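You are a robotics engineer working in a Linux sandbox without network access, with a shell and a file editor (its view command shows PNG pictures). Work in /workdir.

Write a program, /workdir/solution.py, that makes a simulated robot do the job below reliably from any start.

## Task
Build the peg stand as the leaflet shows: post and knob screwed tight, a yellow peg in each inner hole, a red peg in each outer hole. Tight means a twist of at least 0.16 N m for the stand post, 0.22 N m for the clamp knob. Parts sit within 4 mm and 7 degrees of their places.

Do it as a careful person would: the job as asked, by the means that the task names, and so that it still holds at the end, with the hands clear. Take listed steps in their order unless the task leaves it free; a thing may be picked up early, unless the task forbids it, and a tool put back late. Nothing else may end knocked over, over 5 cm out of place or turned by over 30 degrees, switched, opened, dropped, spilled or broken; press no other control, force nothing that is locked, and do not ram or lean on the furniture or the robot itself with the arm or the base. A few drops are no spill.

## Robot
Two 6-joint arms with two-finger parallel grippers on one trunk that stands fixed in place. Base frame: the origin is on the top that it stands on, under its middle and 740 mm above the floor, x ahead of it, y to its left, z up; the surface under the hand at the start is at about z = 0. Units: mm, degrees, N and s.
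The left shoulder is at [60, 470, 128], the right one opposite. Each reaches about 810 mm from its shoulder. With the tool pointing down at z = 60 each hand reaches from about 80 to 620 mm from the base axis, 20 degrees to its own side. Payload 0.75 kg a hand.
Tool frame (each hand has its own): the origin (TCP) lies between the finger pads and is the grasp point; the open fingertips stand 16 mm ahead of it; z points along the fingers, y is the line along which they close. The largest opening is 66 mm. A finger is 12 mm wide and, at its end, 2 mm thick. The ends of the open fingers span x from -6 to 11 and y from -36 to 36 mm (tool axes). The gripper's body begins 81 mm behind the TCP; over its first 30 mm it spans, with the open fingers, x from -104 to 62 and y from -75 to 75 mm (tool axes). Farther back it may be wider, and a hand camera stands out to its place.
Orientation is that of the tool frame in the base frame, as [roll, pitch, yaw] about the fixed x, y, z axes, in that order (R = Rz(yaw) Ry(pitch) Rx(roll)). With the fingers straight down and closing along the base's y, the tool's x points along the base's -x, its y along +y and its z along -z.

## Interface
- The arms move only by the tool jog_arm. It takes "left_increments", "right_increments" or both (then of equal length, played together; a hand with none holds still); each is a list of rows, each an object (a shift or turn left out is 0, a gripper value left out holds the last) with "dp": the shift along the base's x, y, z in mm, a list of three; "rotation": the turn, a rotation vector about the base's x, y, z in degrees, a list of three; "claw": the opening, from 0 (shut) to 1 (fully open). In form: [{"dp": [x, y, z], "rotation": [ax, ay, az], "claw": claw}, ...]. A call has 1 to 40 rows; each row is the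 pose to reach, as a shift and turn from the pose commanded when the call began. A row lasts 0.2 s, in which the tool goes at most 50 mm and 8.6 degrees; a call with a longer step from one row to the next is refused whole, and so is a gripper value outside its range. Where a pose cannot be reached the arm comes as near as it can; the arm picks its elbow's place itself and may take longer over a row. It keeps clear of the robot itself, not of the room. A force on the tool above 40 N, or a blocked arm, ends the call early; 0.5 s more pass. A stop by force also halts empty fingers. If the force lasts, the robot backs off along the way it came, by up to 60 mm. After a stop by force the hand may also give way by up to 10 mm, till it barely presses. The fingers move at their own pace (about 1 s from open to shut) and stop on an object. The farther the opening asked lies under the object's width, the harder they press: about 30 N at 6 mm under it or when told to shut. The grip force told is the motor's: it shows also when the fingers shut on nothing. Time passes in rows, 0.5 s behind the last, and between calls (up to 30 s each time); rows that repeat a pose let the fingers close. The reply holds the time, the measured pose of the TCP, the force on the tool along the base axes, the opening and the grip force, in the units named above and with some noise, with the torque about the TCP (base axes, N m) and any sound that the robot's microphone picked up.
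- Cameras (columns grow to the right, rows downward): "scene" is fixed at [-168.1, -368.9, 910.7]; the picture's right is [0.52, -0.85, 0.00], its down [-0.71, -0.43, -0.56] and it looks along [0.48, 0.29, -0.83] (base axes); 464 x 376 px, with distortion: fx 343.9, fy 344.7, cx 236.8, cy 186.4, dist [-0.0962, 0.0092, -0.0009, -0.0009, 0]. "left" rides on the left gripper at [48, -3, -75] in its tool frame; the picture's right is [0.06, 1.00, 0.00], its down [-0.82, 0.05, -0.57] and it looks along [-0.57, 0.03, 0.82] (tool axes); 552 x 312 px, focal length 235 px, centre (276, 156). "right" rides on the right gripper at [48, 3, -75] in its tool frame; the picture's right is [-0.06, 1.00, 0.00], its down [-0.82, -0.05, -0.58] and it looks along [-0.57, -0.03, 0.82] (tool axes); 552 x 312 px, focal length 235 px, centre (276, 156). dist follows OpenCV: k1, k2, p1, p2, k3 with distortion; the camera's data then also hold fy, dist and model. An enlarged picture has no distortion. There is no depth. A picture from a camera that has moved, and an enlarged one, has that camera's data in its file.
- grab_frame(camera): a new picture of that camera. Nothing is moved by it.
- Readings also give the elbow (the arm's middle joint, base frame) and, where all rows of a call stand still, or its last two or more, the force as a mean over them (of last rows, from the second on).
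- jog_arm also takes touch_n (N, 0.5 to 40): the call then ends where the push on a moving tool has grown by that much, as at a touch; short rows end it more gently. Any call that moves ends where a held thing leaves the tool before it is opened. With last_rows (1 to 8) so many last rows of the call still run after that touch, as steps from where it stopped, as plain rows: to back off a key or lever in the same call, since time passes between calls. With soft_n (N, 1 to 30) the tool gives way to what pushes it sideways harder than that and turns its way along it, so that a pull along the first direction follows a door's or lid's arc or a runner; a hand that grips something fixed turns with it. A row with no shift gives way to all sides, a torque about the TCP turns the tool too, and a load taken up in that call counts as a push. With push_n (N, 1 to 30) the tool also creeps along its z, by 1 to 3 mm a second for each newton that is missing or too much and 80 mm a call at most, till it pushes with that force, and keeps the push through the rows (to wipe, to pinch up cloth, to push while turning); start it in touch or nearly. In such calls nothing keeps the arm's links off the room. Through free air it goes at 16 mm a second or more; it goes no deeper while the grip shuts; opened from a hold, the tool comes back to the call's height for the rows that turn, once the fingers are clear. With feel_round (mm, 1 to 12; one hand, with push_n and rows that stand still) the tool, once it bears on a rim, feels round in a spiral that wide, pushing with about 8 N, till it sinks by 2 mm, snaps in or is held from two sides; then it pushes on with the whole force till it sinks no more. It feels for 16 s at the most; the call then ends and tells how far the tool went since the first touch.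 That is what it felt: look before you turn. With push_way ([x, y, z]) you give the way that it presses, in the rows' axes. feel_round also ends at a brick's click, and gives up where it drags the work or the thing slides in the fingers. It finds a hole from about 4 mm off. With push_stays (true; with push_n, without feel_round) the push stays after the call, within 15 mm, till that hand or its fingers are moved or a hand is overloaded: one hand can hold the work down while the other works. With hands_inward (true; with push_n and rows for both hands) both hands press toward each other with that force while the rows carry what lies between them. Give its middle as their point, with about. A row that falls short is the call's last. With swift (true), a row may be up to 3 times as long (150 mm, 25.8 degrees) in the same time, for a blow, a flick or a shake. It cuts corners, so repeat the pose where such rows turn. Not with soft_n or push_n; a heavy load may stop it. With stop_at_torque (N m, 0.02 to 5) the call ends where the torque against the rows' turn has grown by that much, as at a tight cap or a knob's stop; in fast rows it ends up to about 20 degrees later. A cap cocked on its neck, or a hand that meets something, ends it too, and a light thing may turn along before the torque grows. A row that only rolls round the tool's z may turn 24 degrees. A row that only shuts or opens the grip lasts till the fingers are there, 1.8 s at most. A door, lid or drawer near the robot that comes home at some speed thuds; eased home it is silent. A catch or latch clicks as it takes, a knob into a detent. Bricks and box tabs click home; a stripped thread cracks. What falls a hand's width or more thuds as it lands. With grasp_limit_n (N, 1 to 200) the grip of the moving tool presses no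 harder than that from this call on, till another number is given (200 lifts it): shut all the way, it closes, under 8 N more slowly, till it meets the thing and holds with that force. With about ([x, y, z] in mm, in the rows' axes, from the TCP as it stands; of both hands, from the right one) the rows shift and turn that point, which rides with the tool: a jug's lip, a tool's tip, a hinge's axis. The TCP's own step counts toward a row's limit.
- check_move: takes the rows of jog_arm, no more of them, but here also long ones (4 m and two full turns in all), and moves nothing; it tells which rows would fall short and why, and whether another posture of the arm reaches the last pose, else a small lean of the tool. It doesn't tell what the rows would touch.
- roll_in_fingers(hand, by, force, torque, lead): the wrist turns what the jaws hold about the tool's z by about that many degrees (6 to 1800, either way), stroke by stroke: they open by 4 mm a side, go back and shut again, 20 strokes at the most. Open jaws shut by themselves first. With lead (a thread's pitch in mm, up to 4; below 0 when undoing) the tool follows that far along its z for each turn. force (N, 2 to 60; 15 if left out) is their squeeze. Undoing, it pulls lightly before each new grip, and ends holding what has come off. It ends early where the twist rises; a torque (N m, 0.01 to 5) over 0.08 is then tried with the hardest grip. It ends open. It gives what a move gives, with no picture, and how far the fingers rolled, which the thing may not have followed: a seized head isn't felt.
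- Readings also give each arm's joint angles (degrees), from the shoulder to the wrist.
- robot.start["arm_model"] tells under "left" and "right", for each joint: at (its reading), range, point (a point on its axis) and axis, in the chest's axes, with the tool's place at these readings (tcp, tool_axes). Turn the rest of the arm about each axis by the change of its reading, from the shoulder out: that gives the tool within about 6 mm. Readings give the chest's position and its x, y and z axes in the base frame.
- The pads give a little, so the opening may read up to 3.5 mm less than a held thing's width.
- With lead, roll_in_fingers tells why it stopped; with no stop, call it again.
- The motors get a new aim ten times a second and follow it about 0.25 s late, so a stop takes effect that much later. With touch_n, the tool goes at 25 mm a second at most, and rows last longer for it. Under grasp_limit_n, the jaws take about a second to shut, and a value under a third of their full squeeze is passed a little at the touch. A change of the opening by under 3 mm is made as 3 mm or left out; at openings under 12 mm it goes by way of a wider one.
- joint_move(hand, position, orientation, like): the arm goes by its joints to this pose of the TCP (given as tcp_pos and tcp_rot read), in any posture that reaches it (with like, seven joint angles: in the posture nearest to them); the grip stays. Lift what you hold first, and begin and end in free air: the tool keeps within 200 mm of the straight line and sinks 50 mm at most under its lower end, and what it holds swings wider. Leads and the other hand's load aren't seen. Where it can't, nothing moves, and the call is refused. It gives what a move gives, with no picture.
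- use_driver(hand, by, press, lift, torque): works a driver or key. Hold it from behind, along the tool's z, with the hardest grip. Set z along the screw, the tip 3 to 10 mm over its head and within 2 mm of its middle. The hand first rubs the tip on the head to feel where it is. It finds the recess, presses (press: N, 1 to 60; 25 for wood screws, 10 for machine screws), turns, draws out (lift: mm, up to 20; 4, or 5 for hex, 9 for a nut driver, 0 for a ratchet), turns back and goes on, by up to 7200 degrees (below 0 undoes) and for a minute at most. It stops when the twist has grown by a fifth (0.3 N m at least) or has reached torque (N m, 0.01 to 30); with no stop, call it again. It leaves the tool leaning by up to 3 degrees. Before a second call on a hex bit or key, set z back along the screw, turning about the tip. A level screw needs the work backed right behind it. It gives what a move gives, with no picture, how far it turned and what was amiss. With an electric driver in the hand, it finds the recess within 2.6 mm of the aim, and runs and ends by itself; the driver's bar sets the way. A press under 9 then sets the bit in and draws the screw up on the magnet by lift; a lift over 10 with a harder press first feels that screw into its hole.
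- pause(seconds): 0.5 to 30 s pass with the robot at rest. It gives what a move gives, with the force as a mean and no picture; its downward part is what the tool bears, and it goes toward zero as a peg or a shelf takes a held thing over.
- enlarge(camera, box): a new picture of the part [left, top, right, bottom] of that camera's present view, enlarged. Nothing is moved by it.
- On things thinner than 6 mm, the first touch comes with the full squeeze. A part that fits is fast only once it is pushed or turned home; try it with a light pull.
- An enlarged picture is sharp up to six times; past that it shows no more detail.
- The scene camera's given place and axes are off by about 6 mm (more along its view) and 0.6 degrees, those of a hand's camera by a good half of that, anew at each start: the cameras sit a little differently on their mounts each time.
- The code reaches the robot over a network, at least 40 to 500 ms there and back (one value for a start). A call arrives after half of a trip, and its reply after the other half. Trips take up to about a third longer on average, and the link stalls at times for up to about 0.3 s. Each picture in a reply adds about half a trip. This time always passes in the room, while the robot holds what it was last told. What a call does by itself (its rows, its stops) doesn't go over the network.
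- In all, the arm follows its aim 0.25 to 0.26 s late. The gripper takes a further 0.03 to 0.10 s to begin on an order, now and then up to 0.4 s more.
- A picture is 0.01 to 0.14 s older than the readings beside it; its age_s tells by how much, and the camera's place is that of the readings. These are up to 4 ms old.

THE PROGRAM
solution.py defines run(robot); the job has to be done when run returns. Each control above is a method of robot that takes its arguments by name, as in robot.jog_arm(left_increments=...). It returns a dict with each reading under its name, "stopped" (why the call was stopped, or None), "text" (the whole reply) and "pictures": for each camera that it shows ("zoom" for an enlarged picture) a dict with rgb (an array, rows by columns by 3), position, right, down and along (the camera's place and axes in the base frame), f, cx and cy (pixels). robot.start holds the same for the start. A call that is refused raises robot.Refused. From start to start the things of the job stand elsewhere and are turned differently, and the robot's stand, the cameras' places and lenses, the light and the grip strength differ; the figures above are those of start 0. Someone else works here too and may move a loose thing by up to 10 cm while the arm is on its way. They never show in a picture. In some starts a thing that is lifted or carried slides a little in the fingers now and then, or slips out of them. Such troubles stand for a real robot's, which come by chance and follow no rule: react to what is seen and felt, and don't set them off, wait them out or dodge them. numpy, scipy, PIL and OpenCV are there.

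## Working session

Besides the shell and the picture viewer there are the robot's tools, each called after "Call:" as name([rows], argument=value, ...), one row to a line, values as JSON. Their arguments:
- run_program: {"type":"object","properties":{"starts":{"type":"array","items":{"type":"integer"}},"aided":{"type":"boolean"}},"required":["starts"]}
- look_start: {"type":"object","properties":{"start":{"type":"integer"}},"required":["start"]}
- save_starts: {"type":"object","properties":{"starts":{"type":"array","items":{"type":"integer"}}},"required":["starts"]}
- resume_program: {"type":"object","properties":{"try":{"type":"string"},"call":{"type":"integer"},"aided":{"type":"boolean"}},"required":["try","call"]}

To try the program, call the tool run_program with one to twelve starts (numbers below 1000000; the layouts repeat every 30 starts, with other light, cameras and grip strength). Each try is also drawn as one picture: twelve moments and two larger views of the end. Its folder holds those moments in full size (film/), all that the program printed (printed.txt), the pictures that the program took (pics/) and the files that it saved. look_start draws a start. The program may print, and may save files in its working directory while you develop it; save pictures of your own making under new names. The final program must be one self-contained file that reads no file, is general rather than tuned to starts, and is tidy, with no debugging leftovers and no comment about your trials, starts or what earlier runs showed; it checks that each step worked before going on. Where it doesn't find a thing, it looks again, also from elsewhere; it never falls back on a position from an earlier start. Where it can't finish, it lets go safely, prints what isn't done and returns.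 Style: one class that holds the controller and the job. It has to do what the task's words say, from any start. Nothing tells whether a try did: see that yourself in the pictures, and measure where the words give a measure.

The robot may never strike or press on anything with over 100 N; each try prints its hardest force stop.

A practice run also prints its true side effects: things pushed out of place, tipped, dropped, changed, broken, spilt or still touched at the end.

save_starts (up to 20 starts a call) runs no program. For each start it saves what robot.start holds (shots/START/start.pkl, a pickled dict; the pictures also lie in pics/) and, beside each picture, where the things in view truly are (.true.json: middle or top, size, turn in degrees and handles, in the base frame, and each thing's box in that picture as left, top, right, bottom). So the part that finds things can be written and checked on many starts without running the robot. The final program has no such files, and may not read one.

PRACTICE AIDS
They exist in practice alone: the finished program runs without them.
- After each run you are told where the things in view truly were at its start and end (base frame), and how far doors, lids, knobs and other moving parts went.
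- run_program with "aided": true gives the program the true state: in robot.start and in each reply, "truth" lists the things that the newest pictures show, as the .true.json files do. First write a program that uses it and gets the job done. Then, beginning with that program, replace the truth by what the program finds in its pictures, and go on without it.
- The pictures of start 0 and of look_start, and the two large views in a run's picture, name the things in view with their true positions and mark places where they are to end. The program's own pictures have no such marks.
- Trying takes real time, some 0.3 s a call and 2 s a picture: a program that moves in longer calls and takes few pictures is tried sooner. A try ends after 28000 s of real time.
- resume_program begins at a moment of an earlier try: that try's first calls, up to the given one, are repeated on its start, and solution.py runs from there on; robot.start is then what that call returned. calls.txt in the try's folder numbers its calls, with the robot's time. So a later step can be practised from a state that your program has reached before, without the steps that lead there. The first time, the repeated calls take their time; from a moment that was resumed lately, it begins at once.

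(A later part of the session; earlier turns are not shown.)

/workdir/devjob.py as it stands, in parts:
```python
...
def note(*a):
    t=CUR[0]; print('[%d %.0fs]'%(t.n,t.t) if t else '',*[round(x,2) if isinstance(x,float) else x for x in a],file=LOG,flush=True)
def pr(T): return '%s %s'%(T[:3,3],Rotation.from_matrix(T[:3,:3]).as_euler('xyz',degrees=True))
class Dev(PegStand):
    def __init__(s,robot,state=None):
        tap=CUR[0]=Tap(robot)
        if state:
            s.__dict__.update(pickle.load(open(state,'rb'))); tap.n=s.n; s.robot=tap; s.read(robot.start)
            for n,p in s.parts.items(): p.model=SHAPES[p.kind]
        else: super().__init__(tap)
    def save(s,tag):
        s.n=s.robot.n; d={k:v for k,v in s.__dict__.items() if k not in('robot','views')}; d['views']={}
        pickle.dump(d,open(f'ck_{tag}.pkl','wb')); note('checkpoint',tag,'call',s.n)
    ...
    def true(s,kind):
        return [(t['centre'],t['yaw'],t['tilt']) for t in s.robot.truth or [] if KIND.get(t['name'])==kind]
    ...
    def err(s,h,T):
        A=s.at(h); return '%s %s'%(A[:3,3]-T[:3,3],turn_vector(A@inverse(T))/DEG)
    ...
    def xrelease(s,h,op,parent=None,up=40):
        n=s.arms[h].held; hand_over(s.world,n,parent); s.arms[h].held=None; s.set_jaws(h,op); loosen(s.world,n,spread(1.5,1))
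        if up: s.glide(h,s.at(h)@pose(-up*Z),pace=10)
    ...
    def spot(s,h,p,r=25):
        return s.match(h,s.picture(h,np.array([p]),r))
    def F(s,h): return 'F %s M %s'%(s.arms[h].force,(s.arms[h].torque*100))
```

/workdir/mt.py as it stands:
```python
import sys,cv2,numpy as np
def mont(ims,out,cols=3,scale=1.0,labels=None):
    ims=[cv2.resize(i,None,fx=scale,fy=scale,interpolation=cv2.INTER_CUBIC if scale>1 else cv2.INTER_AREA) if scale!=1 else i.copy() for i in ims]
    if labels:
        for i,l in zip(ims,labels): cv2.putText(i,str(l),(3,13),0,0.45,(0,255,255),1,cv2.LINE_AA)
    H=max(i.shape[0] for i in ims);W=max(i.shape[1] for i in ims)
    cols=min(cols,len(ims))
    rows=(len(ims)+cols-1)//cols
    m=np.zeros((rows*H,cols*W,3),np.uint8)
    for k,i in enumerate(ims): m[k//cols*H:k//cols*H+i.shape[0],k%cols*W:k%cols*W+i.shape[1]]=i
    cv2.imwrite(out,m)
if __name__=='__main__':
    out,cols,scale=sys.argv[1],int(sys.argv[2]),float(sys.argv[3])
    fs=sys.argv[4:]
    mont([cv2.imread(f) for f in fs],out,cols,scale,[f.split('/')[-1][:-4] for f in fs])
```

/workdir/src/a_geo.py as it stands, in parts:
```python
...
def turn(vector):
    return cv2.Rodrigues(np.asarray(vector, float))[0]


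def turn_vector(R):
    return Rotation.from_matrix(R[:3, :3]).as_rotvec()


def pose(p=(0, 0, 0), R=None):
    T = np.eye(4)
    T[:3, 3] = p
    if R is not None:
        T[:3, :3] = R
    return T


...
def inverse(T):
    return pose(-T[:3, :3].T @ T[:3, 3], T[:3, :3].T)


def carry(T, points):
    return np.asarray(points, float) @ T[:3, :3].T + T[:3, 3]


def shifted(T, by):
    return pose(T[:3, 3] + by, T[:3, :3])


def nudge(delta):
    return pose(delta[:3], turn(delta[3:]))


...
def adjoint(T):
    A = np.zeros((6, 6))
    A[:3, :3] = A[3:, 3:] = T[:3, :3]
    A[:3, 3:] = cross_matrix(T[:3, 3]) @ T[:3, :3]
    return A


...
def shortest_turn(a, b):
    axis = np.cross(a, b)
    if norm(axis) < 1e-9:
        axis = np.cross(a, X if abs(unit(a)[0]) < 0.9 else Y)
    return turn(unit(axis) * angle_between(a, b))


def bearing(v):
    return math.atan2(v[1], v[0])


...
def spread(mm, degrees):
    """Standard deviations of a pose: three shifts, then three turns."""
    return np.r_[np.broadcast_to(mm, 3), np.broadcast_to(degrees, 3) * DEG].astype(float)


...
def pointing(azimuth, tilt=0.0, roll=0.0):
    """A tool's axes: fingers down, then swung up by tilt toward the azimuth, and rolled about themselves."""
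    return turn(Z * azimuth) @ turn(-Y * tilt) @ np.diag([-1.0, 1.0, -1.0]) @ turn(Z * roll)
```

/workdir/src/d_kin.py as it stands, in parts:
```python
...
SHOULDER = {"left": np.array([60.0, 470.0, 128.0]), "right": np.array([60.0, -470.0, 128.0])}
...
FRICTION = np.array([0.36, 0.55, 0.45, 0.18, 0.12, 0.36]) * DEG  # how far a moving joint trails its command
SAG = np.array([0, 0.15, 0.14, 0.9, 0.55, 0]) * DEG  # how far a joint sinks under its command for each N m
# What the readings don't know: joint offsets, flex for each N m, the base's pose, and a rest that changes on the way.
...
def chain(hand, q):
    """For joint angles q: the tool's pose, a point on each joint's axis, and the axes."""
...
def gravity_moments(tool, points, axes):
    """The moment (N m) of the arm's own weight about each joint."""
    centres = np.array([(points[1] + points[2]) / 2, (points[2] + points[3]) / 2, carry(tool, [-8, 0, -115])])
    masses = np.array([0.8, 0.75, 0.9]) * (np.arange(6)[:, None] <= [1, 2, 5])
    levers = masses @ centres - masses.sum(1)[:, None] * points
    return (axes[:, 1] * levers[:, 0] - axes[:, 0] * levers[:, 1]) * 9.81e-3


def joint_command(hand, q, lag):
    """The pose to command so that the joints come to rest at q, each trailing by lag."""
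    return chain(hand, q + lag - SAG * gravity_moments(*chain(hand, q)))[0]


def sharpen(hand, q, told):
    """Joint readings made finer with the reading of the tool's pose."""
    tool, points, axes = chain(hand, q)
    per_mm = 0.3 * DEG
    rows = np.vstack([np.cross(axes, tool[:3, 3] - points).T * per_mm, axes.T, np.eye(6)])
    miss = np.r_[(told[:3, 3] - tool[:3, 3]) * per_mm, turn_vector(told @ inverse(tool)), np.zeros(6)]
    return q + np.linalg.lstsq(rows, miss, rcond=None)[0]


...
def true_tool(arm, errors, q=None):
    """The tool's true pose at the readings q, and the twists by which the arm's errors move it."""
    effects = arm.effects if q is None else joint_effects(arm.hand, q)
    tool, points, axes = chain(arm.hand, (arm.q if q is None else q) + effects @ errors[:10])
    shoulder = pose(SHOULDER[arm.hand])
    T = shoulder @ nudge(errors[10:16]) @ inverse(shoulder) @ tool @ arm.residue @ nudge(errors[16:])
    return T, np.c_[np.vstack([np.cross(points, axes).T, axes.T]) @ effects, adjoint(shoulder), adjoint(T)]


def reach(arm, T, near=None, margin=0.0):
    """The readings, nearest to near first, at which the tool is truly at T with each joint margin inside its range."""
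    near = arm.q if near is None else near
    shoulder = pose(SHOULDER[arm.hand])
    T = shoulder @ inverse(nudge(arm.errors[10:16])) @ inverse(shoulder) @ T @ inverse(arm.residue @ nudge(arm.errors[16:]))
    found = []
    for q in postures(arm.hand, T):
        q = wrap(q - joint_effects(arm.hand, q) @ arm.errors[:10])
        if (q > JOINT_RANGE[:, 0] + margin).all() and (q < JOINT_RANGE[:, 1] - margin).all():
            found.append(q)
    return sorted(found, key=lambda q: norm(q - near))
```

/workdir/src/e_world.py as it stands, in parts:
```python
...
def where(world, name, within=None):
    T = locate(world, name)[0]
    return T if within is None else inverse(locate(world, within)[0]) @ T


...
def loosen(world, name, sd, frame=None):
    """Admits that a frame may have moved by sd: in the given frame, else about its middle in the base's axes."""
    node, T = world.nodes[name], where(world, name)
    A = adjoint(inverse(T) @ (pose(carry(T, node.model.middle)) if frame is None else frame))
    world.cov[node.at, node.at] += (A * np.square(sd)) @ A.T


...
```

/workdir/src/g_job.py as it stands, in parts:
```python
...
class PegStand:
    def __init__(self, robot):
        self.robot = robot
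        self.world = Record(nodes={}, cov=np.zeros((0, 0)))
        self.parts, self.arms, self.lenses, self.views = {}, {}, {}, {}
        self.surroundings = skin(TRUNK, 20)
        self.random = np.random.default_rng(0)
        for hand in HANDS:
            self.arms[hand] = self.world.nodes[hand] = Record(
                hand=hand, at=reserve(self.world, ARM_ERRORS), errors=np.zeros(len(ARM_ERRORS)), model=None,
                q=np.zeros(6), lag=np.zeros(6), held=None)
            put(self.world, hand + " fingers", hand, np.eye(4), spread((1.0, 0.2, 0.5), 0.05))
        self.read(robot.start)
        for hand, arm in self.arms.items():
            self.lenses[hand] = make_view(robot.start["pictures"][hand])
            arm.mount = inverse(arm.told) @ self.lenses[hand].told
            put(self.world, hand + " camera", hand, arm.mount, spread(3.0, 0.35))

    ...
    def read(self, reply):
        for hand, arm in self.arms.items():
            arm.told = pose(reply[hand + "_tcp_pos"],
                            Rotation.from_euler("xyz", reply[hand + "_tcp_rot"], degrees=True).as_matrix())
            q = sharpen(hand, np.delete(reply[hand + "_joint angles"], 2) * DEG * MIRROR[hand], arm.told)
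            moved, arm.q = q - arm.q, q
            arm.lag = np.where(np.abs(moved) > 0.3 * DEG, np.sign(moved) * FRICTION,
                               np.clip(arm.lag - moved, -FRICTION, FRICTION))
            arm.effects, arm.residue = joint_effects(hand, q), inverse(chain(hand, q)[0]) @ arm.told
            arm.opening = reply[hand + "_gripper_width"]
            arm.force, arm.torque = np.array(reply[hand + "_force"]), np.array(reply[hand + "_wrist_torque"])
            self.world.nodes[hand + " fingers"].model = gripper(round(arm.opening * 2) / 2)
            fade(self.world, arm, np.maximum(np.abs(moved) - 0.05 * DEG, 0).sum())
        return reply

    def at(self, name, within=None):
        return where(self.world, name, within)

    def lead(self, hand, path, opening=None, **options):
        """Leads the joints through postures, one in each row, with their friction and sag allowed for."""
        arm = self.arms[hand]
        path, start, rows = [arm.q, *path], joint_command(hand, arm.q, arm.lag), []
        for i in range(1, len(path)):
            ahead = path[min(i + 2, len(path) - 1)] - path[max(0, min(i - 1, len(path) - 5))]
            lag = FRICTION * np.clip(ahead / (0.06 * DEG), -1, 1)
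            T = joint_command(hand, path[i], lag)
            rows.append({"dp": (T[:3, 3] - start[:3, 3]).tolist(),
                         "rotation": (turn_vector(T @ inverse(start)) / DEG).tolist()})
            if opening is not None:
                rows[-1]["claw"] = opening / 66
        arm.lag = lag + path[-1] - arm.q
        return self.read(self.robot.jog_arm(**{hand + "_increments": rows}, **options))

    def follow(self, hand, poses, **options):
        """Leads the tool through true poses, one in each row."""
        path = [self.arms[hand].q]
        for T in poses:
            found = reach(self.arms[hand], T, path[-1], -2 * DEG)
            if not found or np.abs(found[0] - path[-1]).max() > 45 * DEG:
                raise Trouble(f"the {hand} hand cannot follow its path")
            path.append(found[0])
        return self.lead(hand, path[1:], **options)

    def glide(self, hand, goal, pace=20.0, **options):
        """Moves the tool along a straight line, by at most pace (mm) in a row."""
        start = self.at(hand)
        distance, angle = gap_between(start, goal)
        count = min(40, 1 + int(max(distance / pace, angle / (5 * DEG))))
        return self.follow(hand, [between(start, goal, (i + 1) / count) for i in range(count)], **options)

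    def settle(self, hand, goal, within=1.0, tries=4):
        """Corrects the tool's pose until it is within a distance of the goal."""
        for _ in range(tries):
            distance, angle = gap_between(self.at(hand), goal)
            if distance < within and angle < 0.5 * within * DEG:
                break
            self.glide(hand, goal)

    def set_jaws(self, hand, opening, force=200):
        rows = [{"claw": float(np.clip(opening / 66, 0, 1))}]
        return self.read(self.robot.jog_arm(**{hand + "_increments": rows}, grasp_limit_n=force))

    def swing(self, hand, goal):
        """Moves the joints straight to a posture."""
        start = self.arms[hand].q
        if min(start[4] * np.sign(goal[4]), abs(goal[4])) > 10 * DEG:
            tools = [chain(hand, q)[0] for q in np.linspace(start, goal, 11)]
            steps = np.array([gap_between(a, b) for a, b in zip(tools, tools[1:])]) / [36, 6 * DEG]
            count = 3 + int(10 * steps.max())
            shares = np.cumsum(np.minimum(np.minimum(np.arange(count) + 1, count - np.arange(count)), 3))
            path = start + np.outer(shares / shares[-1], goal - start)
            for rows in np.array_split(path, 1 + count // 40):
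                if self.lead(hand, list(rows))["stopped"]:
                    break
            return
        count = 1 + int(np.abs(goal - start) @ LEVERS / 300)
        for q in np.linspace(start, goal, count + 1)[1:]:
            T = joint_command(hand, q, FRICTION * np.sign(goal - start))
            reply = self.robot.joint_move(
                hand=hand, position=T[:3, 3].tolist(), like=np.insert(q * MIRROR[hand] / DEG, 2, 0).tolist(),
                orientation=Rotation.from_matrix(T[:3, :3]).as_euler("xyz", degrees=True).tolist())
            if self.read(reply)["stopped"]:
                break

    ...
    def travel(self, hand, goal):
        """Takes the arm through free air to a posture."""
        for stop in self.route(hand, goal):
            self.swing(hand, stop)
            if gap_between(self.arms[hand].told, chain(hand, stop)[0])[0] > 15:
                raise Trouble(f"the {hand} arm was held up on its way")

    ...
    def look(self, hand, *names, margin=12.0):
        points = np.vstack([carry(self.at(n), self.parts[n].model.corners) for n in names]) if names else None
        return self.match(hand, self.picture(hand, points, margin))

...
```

```bash
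cd /workdir && cat runs/010_start12/log.txt | cut -c1-230; ls runs/010_start12/o
```

```text
[37 70s]   see right f373 chi 1 foot:0.79 rightfingers:0.86
[40 73s]   see right f324 chi 2 foot:0.78 rightfingers:0.87
[45 78s] at grasp [-0.8 -0.7 -0.7] [-0.3  0.3  0. ]
[46 80s] shut 7.2 19.9 [-0.7  0.3  0.5] [-0.1  0.   0. ]
[47 81s] lifted 7.2 [ -1.3  -0.1 -17.4] None
[48 81s]   see right f306 chi 1 foot:0.78 rightfingers:0.83
[48 81s] in hand [-0.4  0.2 -1. ] [ 0.2  1.5 -0. ] foot mid [311.6 -34.7  35.8] z [ 0.2  0.5 57.3] yaw 79.2 [([312.0, -35.0, 36.0], 78.0, 1)]
[49 83s] F [ -0.7  -0.6 -16.6] M [ 15.   1. -11.]
[50 84s]   <jog_arm> stopped in row 3 (right hand): the force on the tool passed its limit at 40 N (the readings are from after the stop); the commanded pose is now the measured one stops so far: 1, the hardest at 40 N | stopped i
[51 86s]   <jog_arm> None stops so far: 1, the hardest at 40 N
[52 87s]   <jog_arm> None stops so far: 1, the hardest at 40 N
[53 88s]   <jog_arm> None stops so far: 1, the hardest at 40 N
[54 88s]   see right f303 chi 0 foot:0.50 rightfingers:0.84
[54 88s] foot mid [271.9 -72.   47.7] z [ 0.1  0.3 57.3] yaw 79.0 [([274.0, -70.0, 48.0], 78.0, 1)]
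[55 89s]   <jog_arm> None stops so far: 1, the hardest at 40 N
[55 89s] down [271.2 -71.6  24.3] F [ 3.3  5.5 -9.9] M [-9.  1. -1.]
[56 91s]   <jog_arm> None stops so far: 1, the hardest at 40 N
[56 91s] down [271.4 -71.1  20.5] F [ 1.2  3.6 -8.4] M [-13.   5.  -8.]
[57 92s]   <jog_arm> None stops so far: 1, the hardest at 40 N
[57 92s] down [271.4 -70.9  16. ] F [-0.4  1.  -8.1] M [-9.  4. -6.]
[58 93s]   <jog_arm> None stops so far: 1, the hardest at 40 N
[58 93s] down [271.4 -70.6   9.5] F [ 0.6  0.8 -6.5] M [-17.   4.  -1.]
[59 95s]   <jog_arm> None stops so far: 1, the hardest at 40 N
[60 96s]   <jog_arm> None stops so far: 1, the hardest at 40 N
[61 96s]   see right f388 chi 4 foot:0.67 rightfingers:0.87
[62 96s]   see right f388 chi 1 foot:0.68 rightfingers:0.87
[62 96s] foot mid [273.7 -68.2  31. ] z [-1.3  2.1 57.2] yaw 78.9 [([274.0, -68.0, 28.0], 78.0, 0)]
[62 96s] checkpoint foot call 62
[63 98s]   <jog_arm> None stops so far: 1, the hardest at 40 N
[64 100s]   <jog_arm> None stops so far: 1, the hardest at 40 N
[65 103s]   <jog_arm> None stops so far: 1, the hardest at 40 N
[66 104s]   <jog_arm> None stops so far: 1, the hardest at 40 N
[67 104s]   see right f595 chi 20 foot:0.79 red3:0.83 post:0.81 rightfingers:0.87
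[68 106s]   <jog_arm> None stops so far: 1, the hardest at 40 N
[69 107s]   <jog_arm> None stops so far: 1, the hardest at 40 N
[70 107s]   see right f337 chi 11 foot:0.73 hub:0.82 red3:0.76 post:0.79 rightfingers:0.86
[71 109s]   <jog_arm> None stops so far: 1, the hardest at 40 N
[72 110s]   <jog_arm> None stops so far: 1, the hardest at 40 N
[73 111s]   <jog_arm> None stops so far: 1, the hardest at 40 N
[74 112s]   <jog_arm> None stops so far: 1, the hardest at 40 N
[74 112s] at grasp [ 0.2  0.1 -0.4] [-0.3  0.1 -0.1]
[75 113s]   <jog_arm> None stops so far: 1, the hardest at 40 N
[75 113s] shut 30.8 19.7 [ 0.5  1.3 -0.6] [ 0.2  0.1 -0. ]
[76 115s]   <jog_arm> None stops so far: 1, the hardest at 40 N
[76 115s] lifted 30.8 [-4.6 -6.1 -6.8] None
[77 115s]   see right f289 chi 5 foot:0.75 arm1:0.40 red3:0.78 post:0.77 rightfingers:0.86
[77 115s] in hand [-1.2  0.1  0.4] [-0.1 -0.3  0. ] post mid [ 339.  -217.4  192.5] z [-0.1  0.2 57.3] yaw -0.3 [([339.0, -218.0, 192.0], 75.0, 0)]
[77 115s] checkpoint post call 77
[78 120s]   <jog_arm> None stops so far: 1, the hardest at 40 N
[79 122s]   <jog_arm> None stops so far: 1, the hardest at 40 N
[80 122s]   see right f264 chi 10 foot:0.87 arm1:0.87 arm3:0.74 arm4:0.45 post:0.78 rightfingers:0.86
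[81 122s]   see left f235 chi 19 foot:0.71 yellow1:0.40 yellow2:0.65 yellow3:0.60 red3:0.64 red4:0.68 post:0.83 knob:0.49 leftfingers:0.85
[82 124s]   <jog_arm> None stops so far: 1, the hardest at 40 N
[83 125s]   <jog_arm> None stops so far: 1, the hardest at 40 N
[84 126s]   <jog_arm> None stops so far: 1, the hardest at 40 N
[85 127s]   <jog_arm> None stops so far: 1, the hardest at 40 N
[86 128s]   <jog_arm> None stops so far: 1, the hardest at 40 N
[87 128s]   see left f961 chi 5 foot:0.49 yellow2:0.20 red3:0.33 post:0.89
[87 128s] post-foot [ 1.5 -0.3 46.1] [  1.1   0.6 -77.2]
[88 129s]   <jog_arm> None stops so far: 1, the hardest at 40 N
[89 130s]   <jog_arm> None stops so far: 1, the hardest at 40 N
[90 131s]   <jog_arm> None stops so far: 1, the hardest at 40 N
[91 132s]   <jog_arm> None stops so far: 1, the hardest at 40 N
[92 133s]   <jog_arm> None stops so far: 1, the hardest at 40 N
[93 133s]   see left f961 chi 98 foot:0.65 yellow2:0.18 red3:0.36 post:0.89
[93 133s] post-foot [ 1.3  0.1 46. ] [  0.7   0.3 -77.2]
[94 134s]   <jog_arm> None stops so far: 1, the hardest at 40 N
[95 135s]   <jog_arm> None stops so far: 1, the hardest at 40 N
[96 136s]   <jog_arm> None stops so far: 1, the hardest at 40 N
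[97 137s]   <jog_arm> None stops so far: 1, the hardest at 40 N
[97 137s] checkpoint over call 97
[98 138s]   <jog_arm> None stops so far: 1, the hardest at 40 N
[98 138s] down [ 2.6  1.6 42.6] F [ 6.7 11.2  4.2] M [-12.   2.   6.]
[99 138s]   see left f964 chi 10 foot:0.70 yellow2:0.26 red3:0.34 post:0.89
[99 138s] post-foot [ 3.2  1.7 42.9] [  0.7   0.3 -76.2]
[100 140s]   <jog_arm> None stops so far: 1, the hardest at 40 N
[100 140s] down [ 2.3  0.9 38.2] F [ 6.2 12.8  4.1] M [-5.  8.  6.]
[101 140s]   see left f964 chi 3 foot:0.71 yellow2:0.29 red3:0.33 post:0.89
[101 140s] post-foot [ 2.   0.9 38. ] [  0.1   0.2 -76.2]
[102 142s]   <jog_arm> None stops so far: 1, the hardest at 40 N
[102 142s] down [ 1.9  0.7 34.6] F [ 4.6 12.   4.1] M [-8. 10.  2.]
[103 142s]   see left f964 chi 2 foot:0.71 yellow2:0.28 red3:0.33 post:0.89
[103 142s] post-foot [ 1.4  1.  34.6] [ -0.2   0.1 -76.2]
[104 143s]   <jog_arm> None stops so far: 1, the hardest at 40 N
[104 143s] down [-0.7  1.3 31.3] F [ 5.5 10.5  4.5] M [-4. 25.  3.]
[105 143s]   see left f964 chi 2 foot:0.70 yellow2:0.27 red3:0.33 post:0.89
[105 143s] post-foot [ 1.   0.6 31.3] [ -0.3  -0.1 -76.3]
[106 145s]   <jog_arm> None stops so far: 1, the hardest at 40 N
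[106 145s] down [ 2.9 -0.1 31.3] F [4.6 8.2 7.5] M [-18.  13.  -2.]
[107 145s]   see left f964 chi 4 foot:0.69 yellow2:0.28 red3:0.34 post:0.89
[107 145s] post-foot [ 1.2  0.7 31.3] [ -0.4  -0.1 -76.5]
[107 145s] checkpoint down call 107
0037.jpg
0040.jpg
0048.jpg
0054.jpg
0061.jpg
0062.jpg
0067.jpg
0070.jpg
0077.jpg
0080.jpg
0081.jpg
0087.jpg
0093.jpg
0099.jpg
0101.jpg
0103.jpg
0105.jpg
0107.jpg
```

```bash
cd /workdir && python mt.py v/a.png 3 1 runs/010_start12/o/0{048,054,062,077,087,105}.jpg; ls runs/010_start12/film; sed -i "s/extra=\[l for l in r\['text'\].split('\\\\n') if not l.startswith((/extra=[l for l in r['text'].split('\\\\n') if not l.startswith(('stops so far',/" devjob.py; grep -n "stops so far" devjob.py | cut -c1-100; grep "^\[50" runs/010_start12/log.txt
```

```text
00_0s.png
01_12s.png
02_25s.png
03_40s.png
04_54s.png
05_67s.png
06_84s.png
07_95s.png
08_106s.png
09_120s.png
10_134s.png
11_146s.png
15:            extra=[l for l in r['text'].split('\n') if not l.startswith(('stops so far','left_','
[50 84s]   <jog_arm> stopped in row 3 (right hand): the force on the tool passed its limit at 40 N (the readings are from after the stop); the commanded pose is now the measured one stops so far: 1, the hardest at 40 N | stopped in row 3 (right hand): the force on the tool passed its limit at 40 N (the readings are from after the stop); the commanded pose is now the measured one
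```

View /workdir/v/a.png

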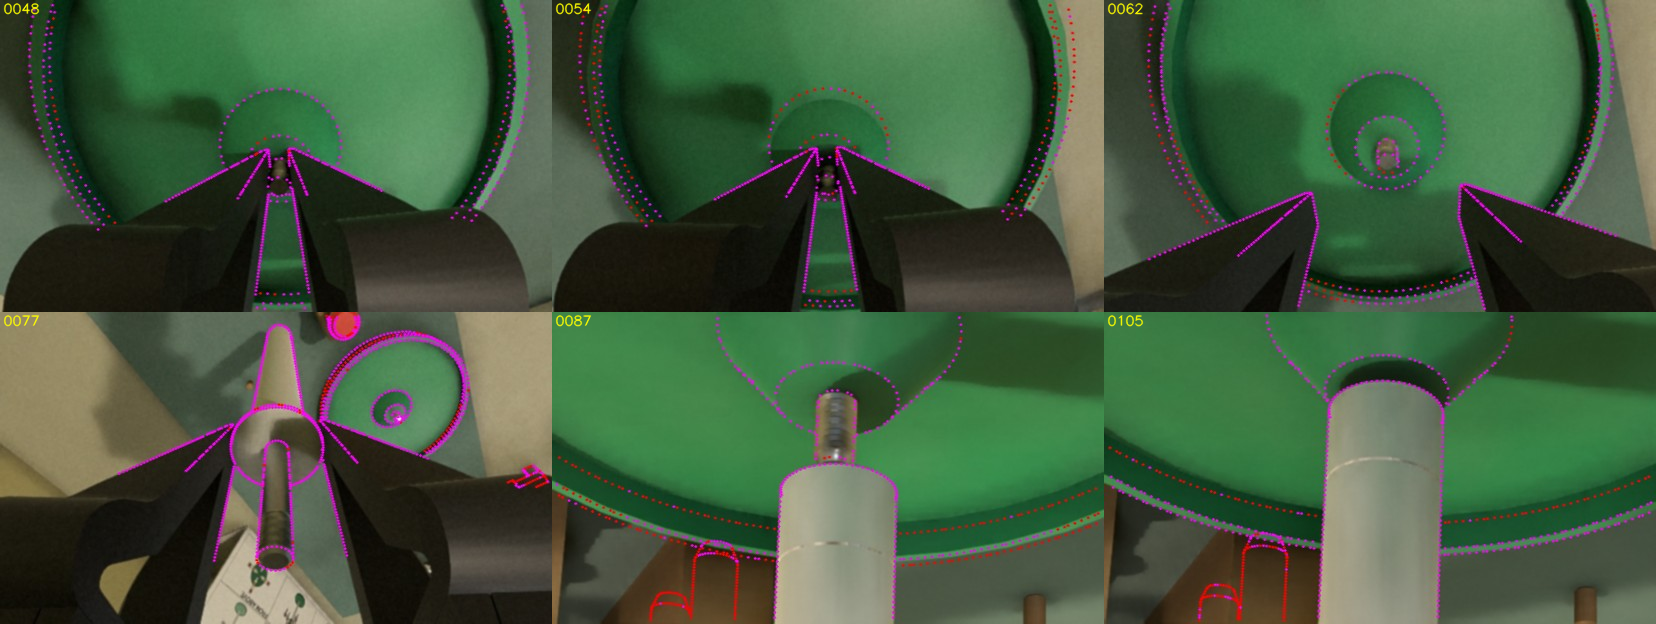

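```bash
cd /workdir && cat > solution.py <<'E'
import sys; sys.path.insert(0,'/workdir')
from devjob import *
def run(robot):
    j=Dev(robot,'/workdir/runs/010_start12/ck_down.pkl'); h='right'
    stud=carry(j.at('foot'),32*Z)
    def see():
        loosen(j.world,'post',spread(1,.7)); j.spot('left',stud,30); note('post-foot',pr(j.at('post','foot')),j.true('post'),j.true('foot'))
    j.glide(h,shifted(j.at(h),0.5*Z)); j.xrelease(h,44,up=0); j.read(j.robot.pause(seconds=1)); see(); j.look(h,'post')
    for i in range(8):
        r=j.read(j.robot.roll_in_fingers(hand=h,by=360,force=15,torque=0.25,lead=1.25)); note(j.F(h),pr(j.at(h)),j.arms[h].q/DEG,j.arms[h].opening); see()
        j.save('roll%d'%i)
E
```

```text
(no output)
```

Call:
resume_program(try="010_start12", call=107, aided=true)

```text
start 12: the program ran to its end; ended at 357 s after 21 calls; force stops 1, the hardest at 40 N; side effects: drip post is still touched; picture: runs/011_start12/film.png
truly, at the start (base frame, mm): weighted foot middle [314.0, -30.0, 28.0], turned 79.0 degrees; arm hub middle [388.0, 109.0, 25.0], turned -77.0 degrees; peg arm middle [197.0, 158.0, 10.0], turned 10.0 degrees; yellow hanging peg middle [220.0, -193.0, 46.0], turned -94.0 degrees; red hanging peg middle [213.0, -293.0, 46.0], turned -94.0 degrees; peg arm middle [203.0, 323.0, 14.0], turned -96.0 degrees; yellow hanging peg middle [281.0, -248.0, 46.0], turned -94.0 degrees; red hanging peg middle [217.0, -243.0, 46.0], turned -94.0 degrees; peg arm middle [337.0, 259.0, 27.0], turned 131.0 degrees; yellow hanging peg middle [274.0, -348.0, 46.0], turned -94.0 degrees; red hanging peg middle [285.0, -198.0, 46.0], turned -94.0 degrees; peg arm middle [461.0, 307.0, 14.0], turned -96.0 degrees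; yellow hanging peg middle [209.0, -343.0, 46.0], turned -94.0 degrees; red hanging peg middle [278.0, -298.0, 46.0], turned -94.0 degrees; stand post middle [339.0, -218.0, 131.0], turned 76.0 degrees; clamp knob middle [341.0, -292.0, 18.0], turned -129.0 degrees
truly, at the end (base frame, mm): weighted foot middle [274.0, -68.0, 28.0], turned 78.0 degrees; arm hub middle [388.0, 108.0, 25.0], turned -77.0 degrees; peg arm middle [197.0, 157.0, 10.0], turned 10.0 degrees; yellow hanging peg middle [220.0, -194.0, 46.0], turned -94.0 degrees; red hanging peg middle [212.0, -294.0, 46.0], turned -94.0 degrees; peg arm middle [203.0, 323.0, 14.0], turned -96.0 degrees; yellow hanging peg middle [281.0, -249.0, 46.0], turned -94.0 degrees; red hanging peg middle [216.0, -244.0, 46.0], turned -94.0 degrees; peg arm middle [336.0, 258.0, 27.0], turned 131.0 degrees; yellow hanging peg middle [273.0, -349.0, 46.0], turned -94.0 degrees; red hanging peg middle [285.0, -199.0, 46.0], turned -94.0 degrees; peg arm middle [460.0, 306.0, 14.0], turned -97.0 degrees; yellow hanging peg middle [208.0, -343.0, 46.0], turned -94.0 degrees; red hanging peg middle [277.0, -299.0, 46.0], turned -94.0 degrees; stand post middle [274.0, -68.0, 160.0], turned -108.0 degrees; clamp knob middle [341.0, -293.0, 18.0], turned -129.0 degrees
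```

```bash
cd /workdir && cat runs/011_start12/log.txt | cut -c1-330 | grep -v "see left\|checkpoint"
```

```text
[111 149s] post-foot [ 1.1  0.5 31.5] [ -0.8  -0.3 -76.6] [([274.0, -68.0, 161.0], 77.0, 0)] [([274.0, -68.0, 28.0], 78.0, 0)]
[112 149s]   see right f282 chi 19 foot:0.87 arm3:0.73 arm4:0.41 post:0.79 rightfingers:0.82
[113 182s]   <roll_in_fingers> the arm has no room for the strokes fingers rolled: 184.0 | strokes: 5 | stopped: the arm has no room for the strokes
[113 182s] F [1.  1.7 0.1] M [ 10. -24.  10.] [272.4 -70.3 246.8] [179.9  -0.3  91.4] [ 61.7  19.6  60.    1.5  99.7 151.1] 31.0
[114 182s] post-foot [ 1.5  0.7 30.7] [  0.7   0.2 -76.6] [([274.0, -68.0, 160.0], -107.0, 0)] [([274.0, -68.0, 28.0], 78.0, 0)]
[115 210s]   <roll_in_fingers> the force on the tool changed by as much as was asked; the commanded pose is now the measured one stopped: the force on the tool changed by as much as was asked; the commanded pose is now the measured one | fingers rolled: 0.0 | strokes: 0
[115 210s] F [-2.6 -4.8 -6.1] M [8. 1. 0.] [271.7 -73.2 285.8] [179.8   0.1  67.3] [ 61.7  22.3  47.9   1.2 109.5 174.9] 65.9
[116 210s] post-foot [ 1.5  0.9 30.9] [  0.4   0.  -76.6] [([274.0, -68.0, 160.0], -108.0, 0)] [([274.0, -68.0, 28.0], 78.0, 0)]
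[117 237s]   <roll_in_fingers> the arm has no room for the strokes fingers rolled: 3.0 | strokes: 3 | stopped: the arm has no room for the strokes
[117 237s] F [-2.7 -1.4  0.2] M [-3. 12.  5.] [270.9 -71.8 281.8] [179.9  -0.1  67.4] [ 61.8  21.9  49.5   1.3 108.2 175.1] 7.0
[118 237s] post-foot [ 1.3  0.9 30.9] [ -0.2  -0.  -76.6] [([274.0, -68.0, 160.0], -108.0, 0)] [([274.0, -68.0, 28.0], 78.0, 0)]
[119 261s]   <roll_in_fingers> the arm has no room for the strokes fingers rolled: 3.0 | strokes: 3 | stopped: the arm has no room for the strokes
[119 261s] F [1.6 3.  4.4] M [-4. 13.  5.] [270.7 -71.8 282.4] [179.9  -0.2  67.3] [ 61.8  21.9  49.3   1.3 108.3 175.2] 7.0
[120 261s] post-foot [ 1.1  0.7 30.8] [ -0.6  -0.2 -76.7] [([274.0, -68.0, 160.0], -108.0, 0)] [([274.0, -68.0, 28.0], 78.0, 0)]
[121 285s]   <roll_in_fingers> the arm has no room for the strokes fingers rolled: 3.0 | strokes: 3 | stopped: the arm has no room for the strokes
[121 285s] F [ 0.7  2.9 -0.3] M [8. 0. 5.] [271.2 -70.9 280.6] [179.9  -0.1  67.2] [ 61.8  22.   49.6   1.3 108.  175.3] 7.0
[122 285s] post-foot [ 0.9  0.7 30.8] [ -1.   -0.4 -76.7] [([274.0, -68.0, 160.0], -108.0, 0)] [([274.0, -68.0, 28.0], 78.0, 0)]
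[123 308s]   <roll_in_fingers> the arm has no room for the strokes fingers rolled: 3.0 | strokes: 3 | stopped: the arm has no room for the strokes
[123 308s] F [0.9 3.9 2.4] M [-4.  8.  6.] [270.5 -72.9 282.2] [179.8   0.3  67.3] [ 61.9  22.   49.3   1.2 108.7 175.2] 7.0
[124 308s] post-foot [ 0.9  0.6 30.8] [ -1.3  -0.5 -76.8] [([274.0, -68.0, 160.0], -108.0, 0)] [([274.0, -68.0, 28.0], 78.0, 0)]
[125 333s]   <roll_in_fingers> the arm has no room for the strokes fingers rolled: 3.0 | strokes: 3 | stopped: the arm has no room for the strokes
[125 333s] F [-4.3 -6.3 -0.1] M [15.  0.  3.] [270.5 -72.9 283.4] [179.7   0.2  67.4] [ 61.9  22.   49.    1.1 108.9 175.1] 7.0
[126 333s] post-foot [ 0.9  0.6 30.8] [ -1.5  -0.6 -76.8] [([274.0, -68.0, 160.0], -108.0, 0)] [([274.0, -68.0, 28.0], 78.0, 0)]
[127 356s]   <roll_in_fingers> the arm has no room for the strokes fingers rolled: 3.0 | strokes: 3 | stopped: the arm has no room for the strokes
[127 356s] F [3.7 6.6 6. ] M [-10.  13.   5.] [269.9 -74.2 284.2] [179.6   0.5  67.1] [ 61.9  22.   48.9   1.  109.3 175.3] 7.0
[128 356s] post-foot [ 0.8  0.5 30.7] [ -1.8  -0.6 -76.8] [([274.0, -68.0, 160.0], -108.0, 0)] [([274.0, -68.0, 28.0], 78.0, 0)]
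```

```bash
cd /workdir && cat >> devjob.py <<'E'
    def xstroke(s,h,F,z,a0,a1,tilt=0,step=7.5,sink=0,**k):
        n=max(1,int(abs(a1-a0)/step+.99))
        return s.follow(h,[pose(carry(F,(z-sink*min(1,(i+1)/3))*Z),shortest_turn(Z,F[:3,2])@pointing((a0+(a1-a0)*(i+1)/n)*DEG,tilt*DEG)) for i in range(n)],**k)
    def azi(s,h): return bearing(np.cross(s.at(h)[:3,1],Z))/DEG
E
cat > solution.py <<'E'
import sys; sys.path.insert(0,'/workdir')
from devjob import *
def run(robot):
    j=Dev(robot,'/workdir/runs/010_start12/ck_down.pkl'); h='right'
    stud=carry(j.at('foot'),32*Z); zz=[31.3]
    def see():
        put(j.world,'post','foot',pose(zz[0]*Z),spread((.5,.5,2),(.3,.3,0))); j.spot('left',stud,30); zz[0]=j.at('post','foot')[2,3]; note('post-foot',pr(j.at('post','foot')),j.true('post'),j.true('foot'))
    j.glide(h,shifted(j.at(h),0.5*Z)); j.xrelease(h,44,up=0)
    F=j.at('foot'); F=pose(F[:3,3]); put(j.world,'foot',None,pose([*F[:2,3],8]),spread((2,2,.1),(.1,.1,0))); see(); j.look(h,'post','foot')
    a=bearing(F[:3,3]-SHOULDER[h])/DEG; j.xstroke(h,j.at('foot'),zz[0]+208,j.azi(h),a+145)
    for i in range(7):
        F=j.at('foot'); j.settle(h,pose(carry(F,(zz[0]+208)*Z),pointing((a+145)*DEG)),1.0)
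        j.set_jaws(h,0,12); note('grip',j.arms[h].opening,j.F(h))
        r=j.xstroke(h,F,zz[0]+208,a+145,a-145,sink=2.5,stop_at_torque=0.25); note('stroke',j.azi(h)-a,j.F(h)); see()
        if r['stopped']: break
        j.set_jaws(h,44); j.xstroke(h,F,zz[0]+208,a-145,a+145,step=20,swift=True)
    j.save('stop')
    for grip in (12,200):
      j.set_jaws(h,0,grip)
      for i in range(6):
        r=j.read(j.robot.jog_arm(right_increments=[dict(rotation=[0,0,-2.]),dict(rotation=[0,0,-4.])]+[dict(rotation=[0,0,-4.])]*3)); note('more',grip,j.azi(h)-a,j.F(h),r['right_gripper_force'])
      see()
E
```

```text
(no output)
```

Call:
resume_program(try="010_start12", call=107, aided=true)

```text
start 12: the program ran to its end; ended at 331 s after 83 calls; force stops 0; side effects: none; picture: runs/012_start12/film.png
truly, at the start (base frame, mm): weighted foot middle [314.0, -30.0, 28.0], turned 79.0 degrees; arm hub middle [388.0, 109.0, 25.0], turned -77.0 degrees; peg arm middle [197.0, 158.0, 10.0], turned 10.0 degrees; yellow hanging peg middle [220.0, -193.0, 46.0], turned -94.0 degrees; red hanging peg middle [213.0, -293.0, 46.0], turned -94.0 degrees; peg arm middle [203.0, 323.0, 14.0], turned -96.0 degrees; yellow hanging peg middle [281.0, -248.0, 46.0], turned -94.0 degrees; red hanging peg middle [217.0, -243.0, 46.0], turned -94.0 degrees; peg arm middle [337.0, 259.0, 27.0], turned 131.0 degrees; yellow hanging peg middle [274.0, -348.0, 46.0], turned -94.0 degrees; red hanging peg middle [285.0, -198.0, 46.0], turned -94.0 degrees; peg arm middle [461.0, 307.0, 14.0], turned -96.0 degrees; yellow hanging peg middle [209.0, -343.0, 46.0], turned -94.0 degrees; red hanging peg middle [278.0, -298.0, 46.0], turned -94.0 degrees; stand post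 middle [339.0, -218.0, 131.0], turned 76.0 degrees; clamp knob middle [341.0, -292.0, 18.0], turned -129.0 degrees
truly, at the end (base frame, mm): weighted foot middle [225.0, -83.0, 28.0], turned 85.0 degrees; arm hub middle [388.0, 108.0, 25.0], turned -77.0 degrees; peg arm middle [197.0, 157.0, 10.0], turned 10.0 degrees; yellow hanging peg middle [220.0, -194.0, 46.0], turned -94.0 degrees; red hanging peg middle [212.0, -294.0, 46.0], turned -94.0 degrees; peg arm middle [203.0, 323.0, 14.0], turned -96.0 degrees; yellow hanging peg middle [281.0, -249.0, 46.0], turned -94.0 degrees; red hanging peg middle [216.0, -244.0, 46.0], turned -94.0 degrees; peg arm middle [336.0, 258.0, 27.0], turned 131.0 degrees; yellow hanging peg middle [273.0, -348.0, 46.0], turned -94.0 degrees; red hanging peg middle [285.0, -199.0, 46.0], turned -94.0 degrees; peg arm middle [460.0, 306.0, 14.0], turned -97.0 degrees; red hanging peg middle [277.0, -299.0, 46.0], turned -94.0 degrees; stand post middle [225.0, -83.0, 157.0], turned 83.0 degrees; clamp knob middle [341.0, -292.0, 18.0], turned -129.0 degrees; peg stand board middle [354.0, -14.0, 27.0], turned -94.0 degrees
```

```bash
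cd /workdir && cat runs/012_start12/log.txt | cut -c1-330 | grep -v "see left\|checkpoint"
```

```text
[110 148s] post-foot [-0.1  0.2 30.5] [-0.1 -0.1  0. ] [([274.0, -68.0, 161.0], 77.0, 0)] [([274.0, -68.0, 28.0], 78.0, 0)]
[111 148s]   see right f263 chi 11 foot:0.86 arm3:0.70 arm4:0.44 post:0.78 rightfingers:0.82
[117 158s] grip 30.8 F [2.1 2.4 6.5] M [-17.  -6.   1.]
[118 172s] stroke -144.34 F [-0.8  0.3 -1.5] M [10.  2. 12.]
[119 172s] post-foot [-1.7  3.6 28.2] [-0.3 -0.4  0. ] [([271.0, -63.0, 161.0], 149.0, 1)] [([271.0, -62.0, 29.0], 72.0, 0)]
[126 183s] grip 31.1 F [-1.3  1.9 -0.3] M [-18.   1.   9.]
[127 192s] stroke -144.74 F [0.7 2.1 0. ] M [-10.  23.  13.]
[128 192s] post-foot [ 2.   1.7 28.5] [-0.1 -0.2  0. ] [([275.0, -66.0, 159.0], -58.0, 0)] [([276.0, -66.0, 28.0], 67.0, 0)]
[135 202s] grip 31.0 F [ 6.4 11.4  4.6] M [-18.  -1.  -2.]
[136 215s] stroke -144.96 F [4.3 7.6 6. ] M [-19.   8.   8.]
[137 215s] post-foot [ 2.   1.7 27.4] [-0.1 -0.   0. ] [([276.0, -66.0, 158.0], 14.0, 0)] [([276.0, -66.0, 28.0], 67.0, 0)]
[143 225s] grip 31.0 F [ 6.4 12.1  4.8] M [-31.  -4.   4.]
[144 233s] stroke -145.04 F [5.5 7.2 6.8] M [-16.  11.  23.]
[145 233s] post-foot [ 2.1  1.5 30.4] [ 0. -0. -0.] [([276.0, -66.0, 157.0], 85.0, 0)] [([276.0, -66.0, 28.0], 67.0, 0)]
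[152 244s] grip 31.0 F [3.6 7.5 2.3] M [ -9. -17.  -4.]
[153 260s] stroke -143.65 F [ 0.2  1.4 -1.1] M [ 8. -3. 30.]
[154 260s] post-foot [-0.1  1.7 33.6] [-0.1 -0.1  0. ] [([270.0, -54.0, 157.0], 43.0, 0)] [([270.0, -54.0, 28.0], 45.0, 0)]
[161 271s] grip 0.0 F [ 5.4 11.4  5.2] M [-10.  -2.  -9.]
[162 279s] stroke -144.26 F [ 5.6 11.1  5.2] M [-11.  -2.   8.]
[163 279s] post-foot [-0.   0.  33.6] [0. 0. 0.] [([227.0, -82.0, 157.0], 82.0, 0)] [([227.0, -82.0, 28.0], 83.0, 0)]
[170 291s] grip 0.0 F [5.6 7.1 0.6] M [3. 5. 9.]
[171 300s] stroke -144.61 F [-2.6 -5.7 -2.6] M [ 3. -3.  5.]
[172 300s] post-foot [-0.   0.  33.6] [0. 0. 0.] [([227.0, -82.0, 157.0], 82.0, 0)] [([227.0, -82.0, 28.0], 83.0, 0)]
[176 310s] more 12 -218.87 F [-2.5 -5.3 -2.5] M [-7.  8.  9.] 0.1
[177 312s] more 12 -222.75 F [2.5 4.8 3.5] M [-5.  5.  9.] 0.1
[178 313s] more 12 -226.86 F [2.6 3.7 3.7] M [-5.  5. 10.] 0.0
[179 315s] more 12 -231.05 F [2.5 3.6 3.2] M [7. 3. 5.] 0.0
[180 317s] more 12 -234.86 F [-0.1 -1.  -1.6] M [10. -1. 10.] 0.1
[181 318s] more 12 -238.95 F [2.4 3.1 2.1] M [3. 3. 5.] 0.1
[182 318s] post-foot [-0.   0.  33.6] [0. 0. 0.] [([225.0, -83.0, 157.0], 83.0, 0)] [([225.0, -83.0, 28.0], 85.0, 0)]
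[184 322s] more 200 116.85 F [2.3 3.4 1.5] M [-1.  5.  9.] 0.0
[185 323s] more 200 113.05 F [3.4 3.6 1.8] M [-3. -4.  7.] 0.1
[186 325s] more 200 109.05 F [1.6 3.2 0.7] M [6. 4. 4.] 0.1
[187 327s] more 200 105.25 F [1.7 3.  1.3] M [3. 6. 9.] 0.1
[188 328s] more 200 101.15 F [3.1 3.7 2.3] M [-11.  -1.   8.] 0.1
[189 330s] more 200 96.95 F [3.2 5.  0.8] M [1. 3. 8.] 0.1
[190 330s] post-foot [-0.   0.  33.6] [0. 0. 0.] [([225.0, -83.0, 157.0], 83.0, 0)] [([225.0, -83.0, 28.0], 85.0, 0)]
```

```bash
cd /workdir && python - <<'E'
p='src/d_kin.py'; s=open(p).read()
s=s.replace('''    T = shoulder @ nudge(errors[10:16]) @ inverse(shoulder) @ tool @ arm.residue @ nudge(errors[16:])
    return T, np.c_[np.vstack([np.cross(points, axes).T, axes.T]) @ effects, adjoint(shoulder), adjoint(T)]
''','''    T = shoulder @ nudge(errors[10:16]) @ inverse(shoulder) @ tool @ arm.residue
    T = pose(T[:3, 3] + errors[16:19], turn(errors[19:]) @ T[:3, :3])
    return T, np.c_[np.vstack([np.cross(points, axes).T, axes.T]) @ effects, adjoint(shoulder), adjoint(pose(T[:3, 3]))]
''')
s=s.replace('''    T = shoulder @ inverse(nudge(arm.errors[10:16])) @ inverse(shoulder) @ T @ inverse(arm.residue @ nudge(arm.errors[16:]))
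''','''    T = pose(T[:3, 3] - arm.errors[16:19], turn(-arm.errors[19:]) @ T[:3, :3])
    T = shoulder @ inverse(nudge(arm.errors[10:16])) @ inverse(shoulder) @ T @ inverse(arm.residue)
''')
s=s.replace('''def sharpen(''','''def strain(hand, q, force):
    """By how much the joints' commands must lead for the tool to press with this force."""
    tool, points, axes = chain(hand, q)
    return GIVE * (np.cross(axes, tool[:3, 3] - points) @ force) / 1000


def sharpen(''')
s=s.replace('''SAG = np.array([0, 0.15, 0.14, 0.9, 0.55, 0]) * DEG  # how far a joint sinks under its command for each N m''','''GIVE = np.array([0.6, 0.15, 0.14, 0.9, 0.55, 0]) * DEG  # how far a joint gives for each N m''').replace("SAG *","GIVE *")
open(p,'w').write(s)
p='src/g_job.py'; s=open(p).read()
s=s.replace('''            arm.lag = np.where(np.abs(moved) > 0.3 * DEG, np.sign(moved) * FRICTION,
                               np.clip(arm.lag - moved, -FRICTION, FRICTION))
''','''            arm.lag = arm.lag - moved
            if not arm.touching:
                arm.lag = np.where(np.abs(moved) > 0.3 * DEG, np.sign(moved) * FRICTION, arm.lag.clip(-FRICTION, FRICTION))
''').replace("lag=np.zeros(6), held=None","lag=np.zeros(6), touching=False, held=None")
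s=s.replace("np.maximum(np.abs(moved) - 0.05 * DEG, 0).sum())","np.maximum(np.abs(moved) - 0.05 * DEG, 0) @ [1, 1, 1, 1, 1, 0.02])")
i=s.index('    def lead(self'); j=s.index('    def follow(')
s=s[:i]+'''    def lead(self, hand, path, push=None, **options):
        """Leads the joints through postures, one in each row, with their friction and sag allowed for.

        With push, a force, the tool is expected to touch something and ends pressing on it with that force."""
        arm = self.arms[hand]
        path, start, rows = [arm.q, *path], joint_command(hand, arm.q, arm.lag), []
        pressing = np.zeros(6) if push is None else strain(hand, path[-1], push)
        stored = arm.lag - arm.lag.clip(-FRICTION, FRICTION)
        for i in range(1, len(path)):
            ahead = path[min(i + 2, len(path) - 1)] - path[max(0, min(i - 1, len(path) - 5))]
            share = min(1.0, i / min(4, len(path) - 1))
            lag = FRICTION * np.clip(ahead / (0.06 * DEG), -1, 1) + stored + share * (pressing - stored)
            T = joint_command(hand, path[i], lag)
            rows.append({"dp": (T[:3, 3] - start[:3, 3]).tolist(),
                         "rotation": (turn_vector(T @ inverse(start)) / DEG).tolist()})
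        arm.lag, arm.touching = lag + path[-1] - arm.q, push is not None
        reply = self.read(self.robot.jog_arm(**{hand + "_increments": rows}, **options))
        if reply["stopped"]:
            arm.lag, arm.touching = GIVE * gravity_moments(*chain(hand, arm.q)), True
        return reply

    def press(self, hand, force):
        """Presses on what the tool touches with this force."""
        return self.lead(hand, [self.arms[hand].q] * 5, push=np.asarray(force, float))

    def roll(self, hand, angle, step=8 * DEG, **options):
        """Turns the last joint alone."""
        count = 1 + int(abs(angle) / step)
        return self.lead(hand, list(self.arms[hand].q + np.outer(np.arange(1, count + 1) / count, np.eye(6)[5] * angle)), **options)

'''+s[j:]
s=s.replace("for rows in np.array_split(path, 1 + count // 40):","for rows in np.array_split(path, 1 + count // 26):")
open(p,'w').write(s)
E
sed -i 's/            for n,p in s.parts.items(): p.model=SHAPES\[p.kind\]/&/; s/s.__dict__.update(pickle.load(open(state,.rb.))); /&[a.__dict__.setdefault("touching",False) for a in s.arms.values()]; /' devjob.py
cat > solution.py <<'E'
import sys; sys.path.insert(0,'/workdir')
from devjob import *
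def run(robot):
    j=Dev(robot,'/workdir/runs/010_start12/ck_down.pkl'); h='right'; o='left'
    stud=carry(j.at('foot'),32*Z); zz=[31.3]
    def see(own=False):
        loosen(j.world,'foot',spread((1,1,0),0))
        put(j.world,'post','foot',pose(zz[0]*Z),spread((.5,.5,1),(.3,.3,0))); j.spot('left',stud,30)
        if own: j.look(h,'post')
        zz[0]=j.at('post','foot')[2,3]; note('post-foot',pr(j.at('post','foot')),'in tool',carry(j.at('post',h),199*Z),j.true('post'),j.true('foot'))
    j.glide(h,shifted(j.at(h),0.5*Z)); j.xrelease(h,50,up=0)
    F=j.at('foot'); put(j.world,'foot',None,pose([*F[:2,3],8]),spread((2,2,.1),(.1,.1,0))); see(1)
    # hold the foot
    c=j.at('foot')[:3,3]; az=bearing(c-SHOULDER[o]); R=pointing(az,50*DEG); tip=c+12*Z-48*np.array([math.cos(az),math.sin(az),0])
    T=pose(tip-R@[5,0,16],R); j.set_jaws(o,3); j.travel(o,reach(j.arms[o],shifted(T,40*Z))[0]); j.look(o,'foot'); j.glide(o,shifted(T,3*Z),pace=10); j.settle(o,shifted(T,3*Z))
    j.glide(o,T,pace=1,push=-20*Z); note('hold',j.err(o,T),j.F(o)); j.read(j.robot.pause(seconds=1)); note('hold',j.err(o,T),j.F(o)); see()
    for a in (-j.arms[h].q[5]/DEG,150,-150,-150,150,150):
        j.roll(h,a*DEG,step=22*DEG,swift=True); see(1)
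    note('mount',pr(j.at('right camera','right')),j.at('right fingers','right')[:3,3])
    j.save('held')
    for i in range(7):
        j.roll(h,-150*DEG,step=22*DEG,swift=True); j.roll(h,-150*DEG-j.arms[h].q[5],step=22*DEG,swift=True); see(1)
        R=j.at(h)[:3,:3]; T=pose(carry(j.at('post'),199*Z)+9*Z,shortest_turn(R[:,2],-Z)@R); j.settle(h,T,0.6); note('centred',j.err(h,T))
        j.set_jaws(h,0,12); note('grip',j.arms[h].opening,j.F(h))
        for k in range(2):
            r=j.roll(h,150*DEG,push=-4*Z,stop_at_torque=0.25); note('stroke',j.arms[h].q[5]/DEG,j.err(h,T)[:18],j.F(h))
            if r['stopped']: break
        see()
        if r['stopped'] or j.arms[h].torque[2]>0.3: break
        j.press(h,0*Z); j.set_jaws(h,50)
    j.save('stop')
    for grip in (12,200):
      j.set_jaws(h,0,grip)
      for i in range(6):
        q=j.arms[h].q[5]; r=j.read(j.robot.jog_arm(right_increments=[dict(rotation=[0,0,-1.5]),dict(rotation=[0,0,-3.])]+[dict(rotation=[0,0,-3.])]*3)); note('more',grip,(j.arms[h].q[5]-q)/DEG,j.F(h),r['right_gripper_force'])
      see()
E
```

```text
(no output)
```

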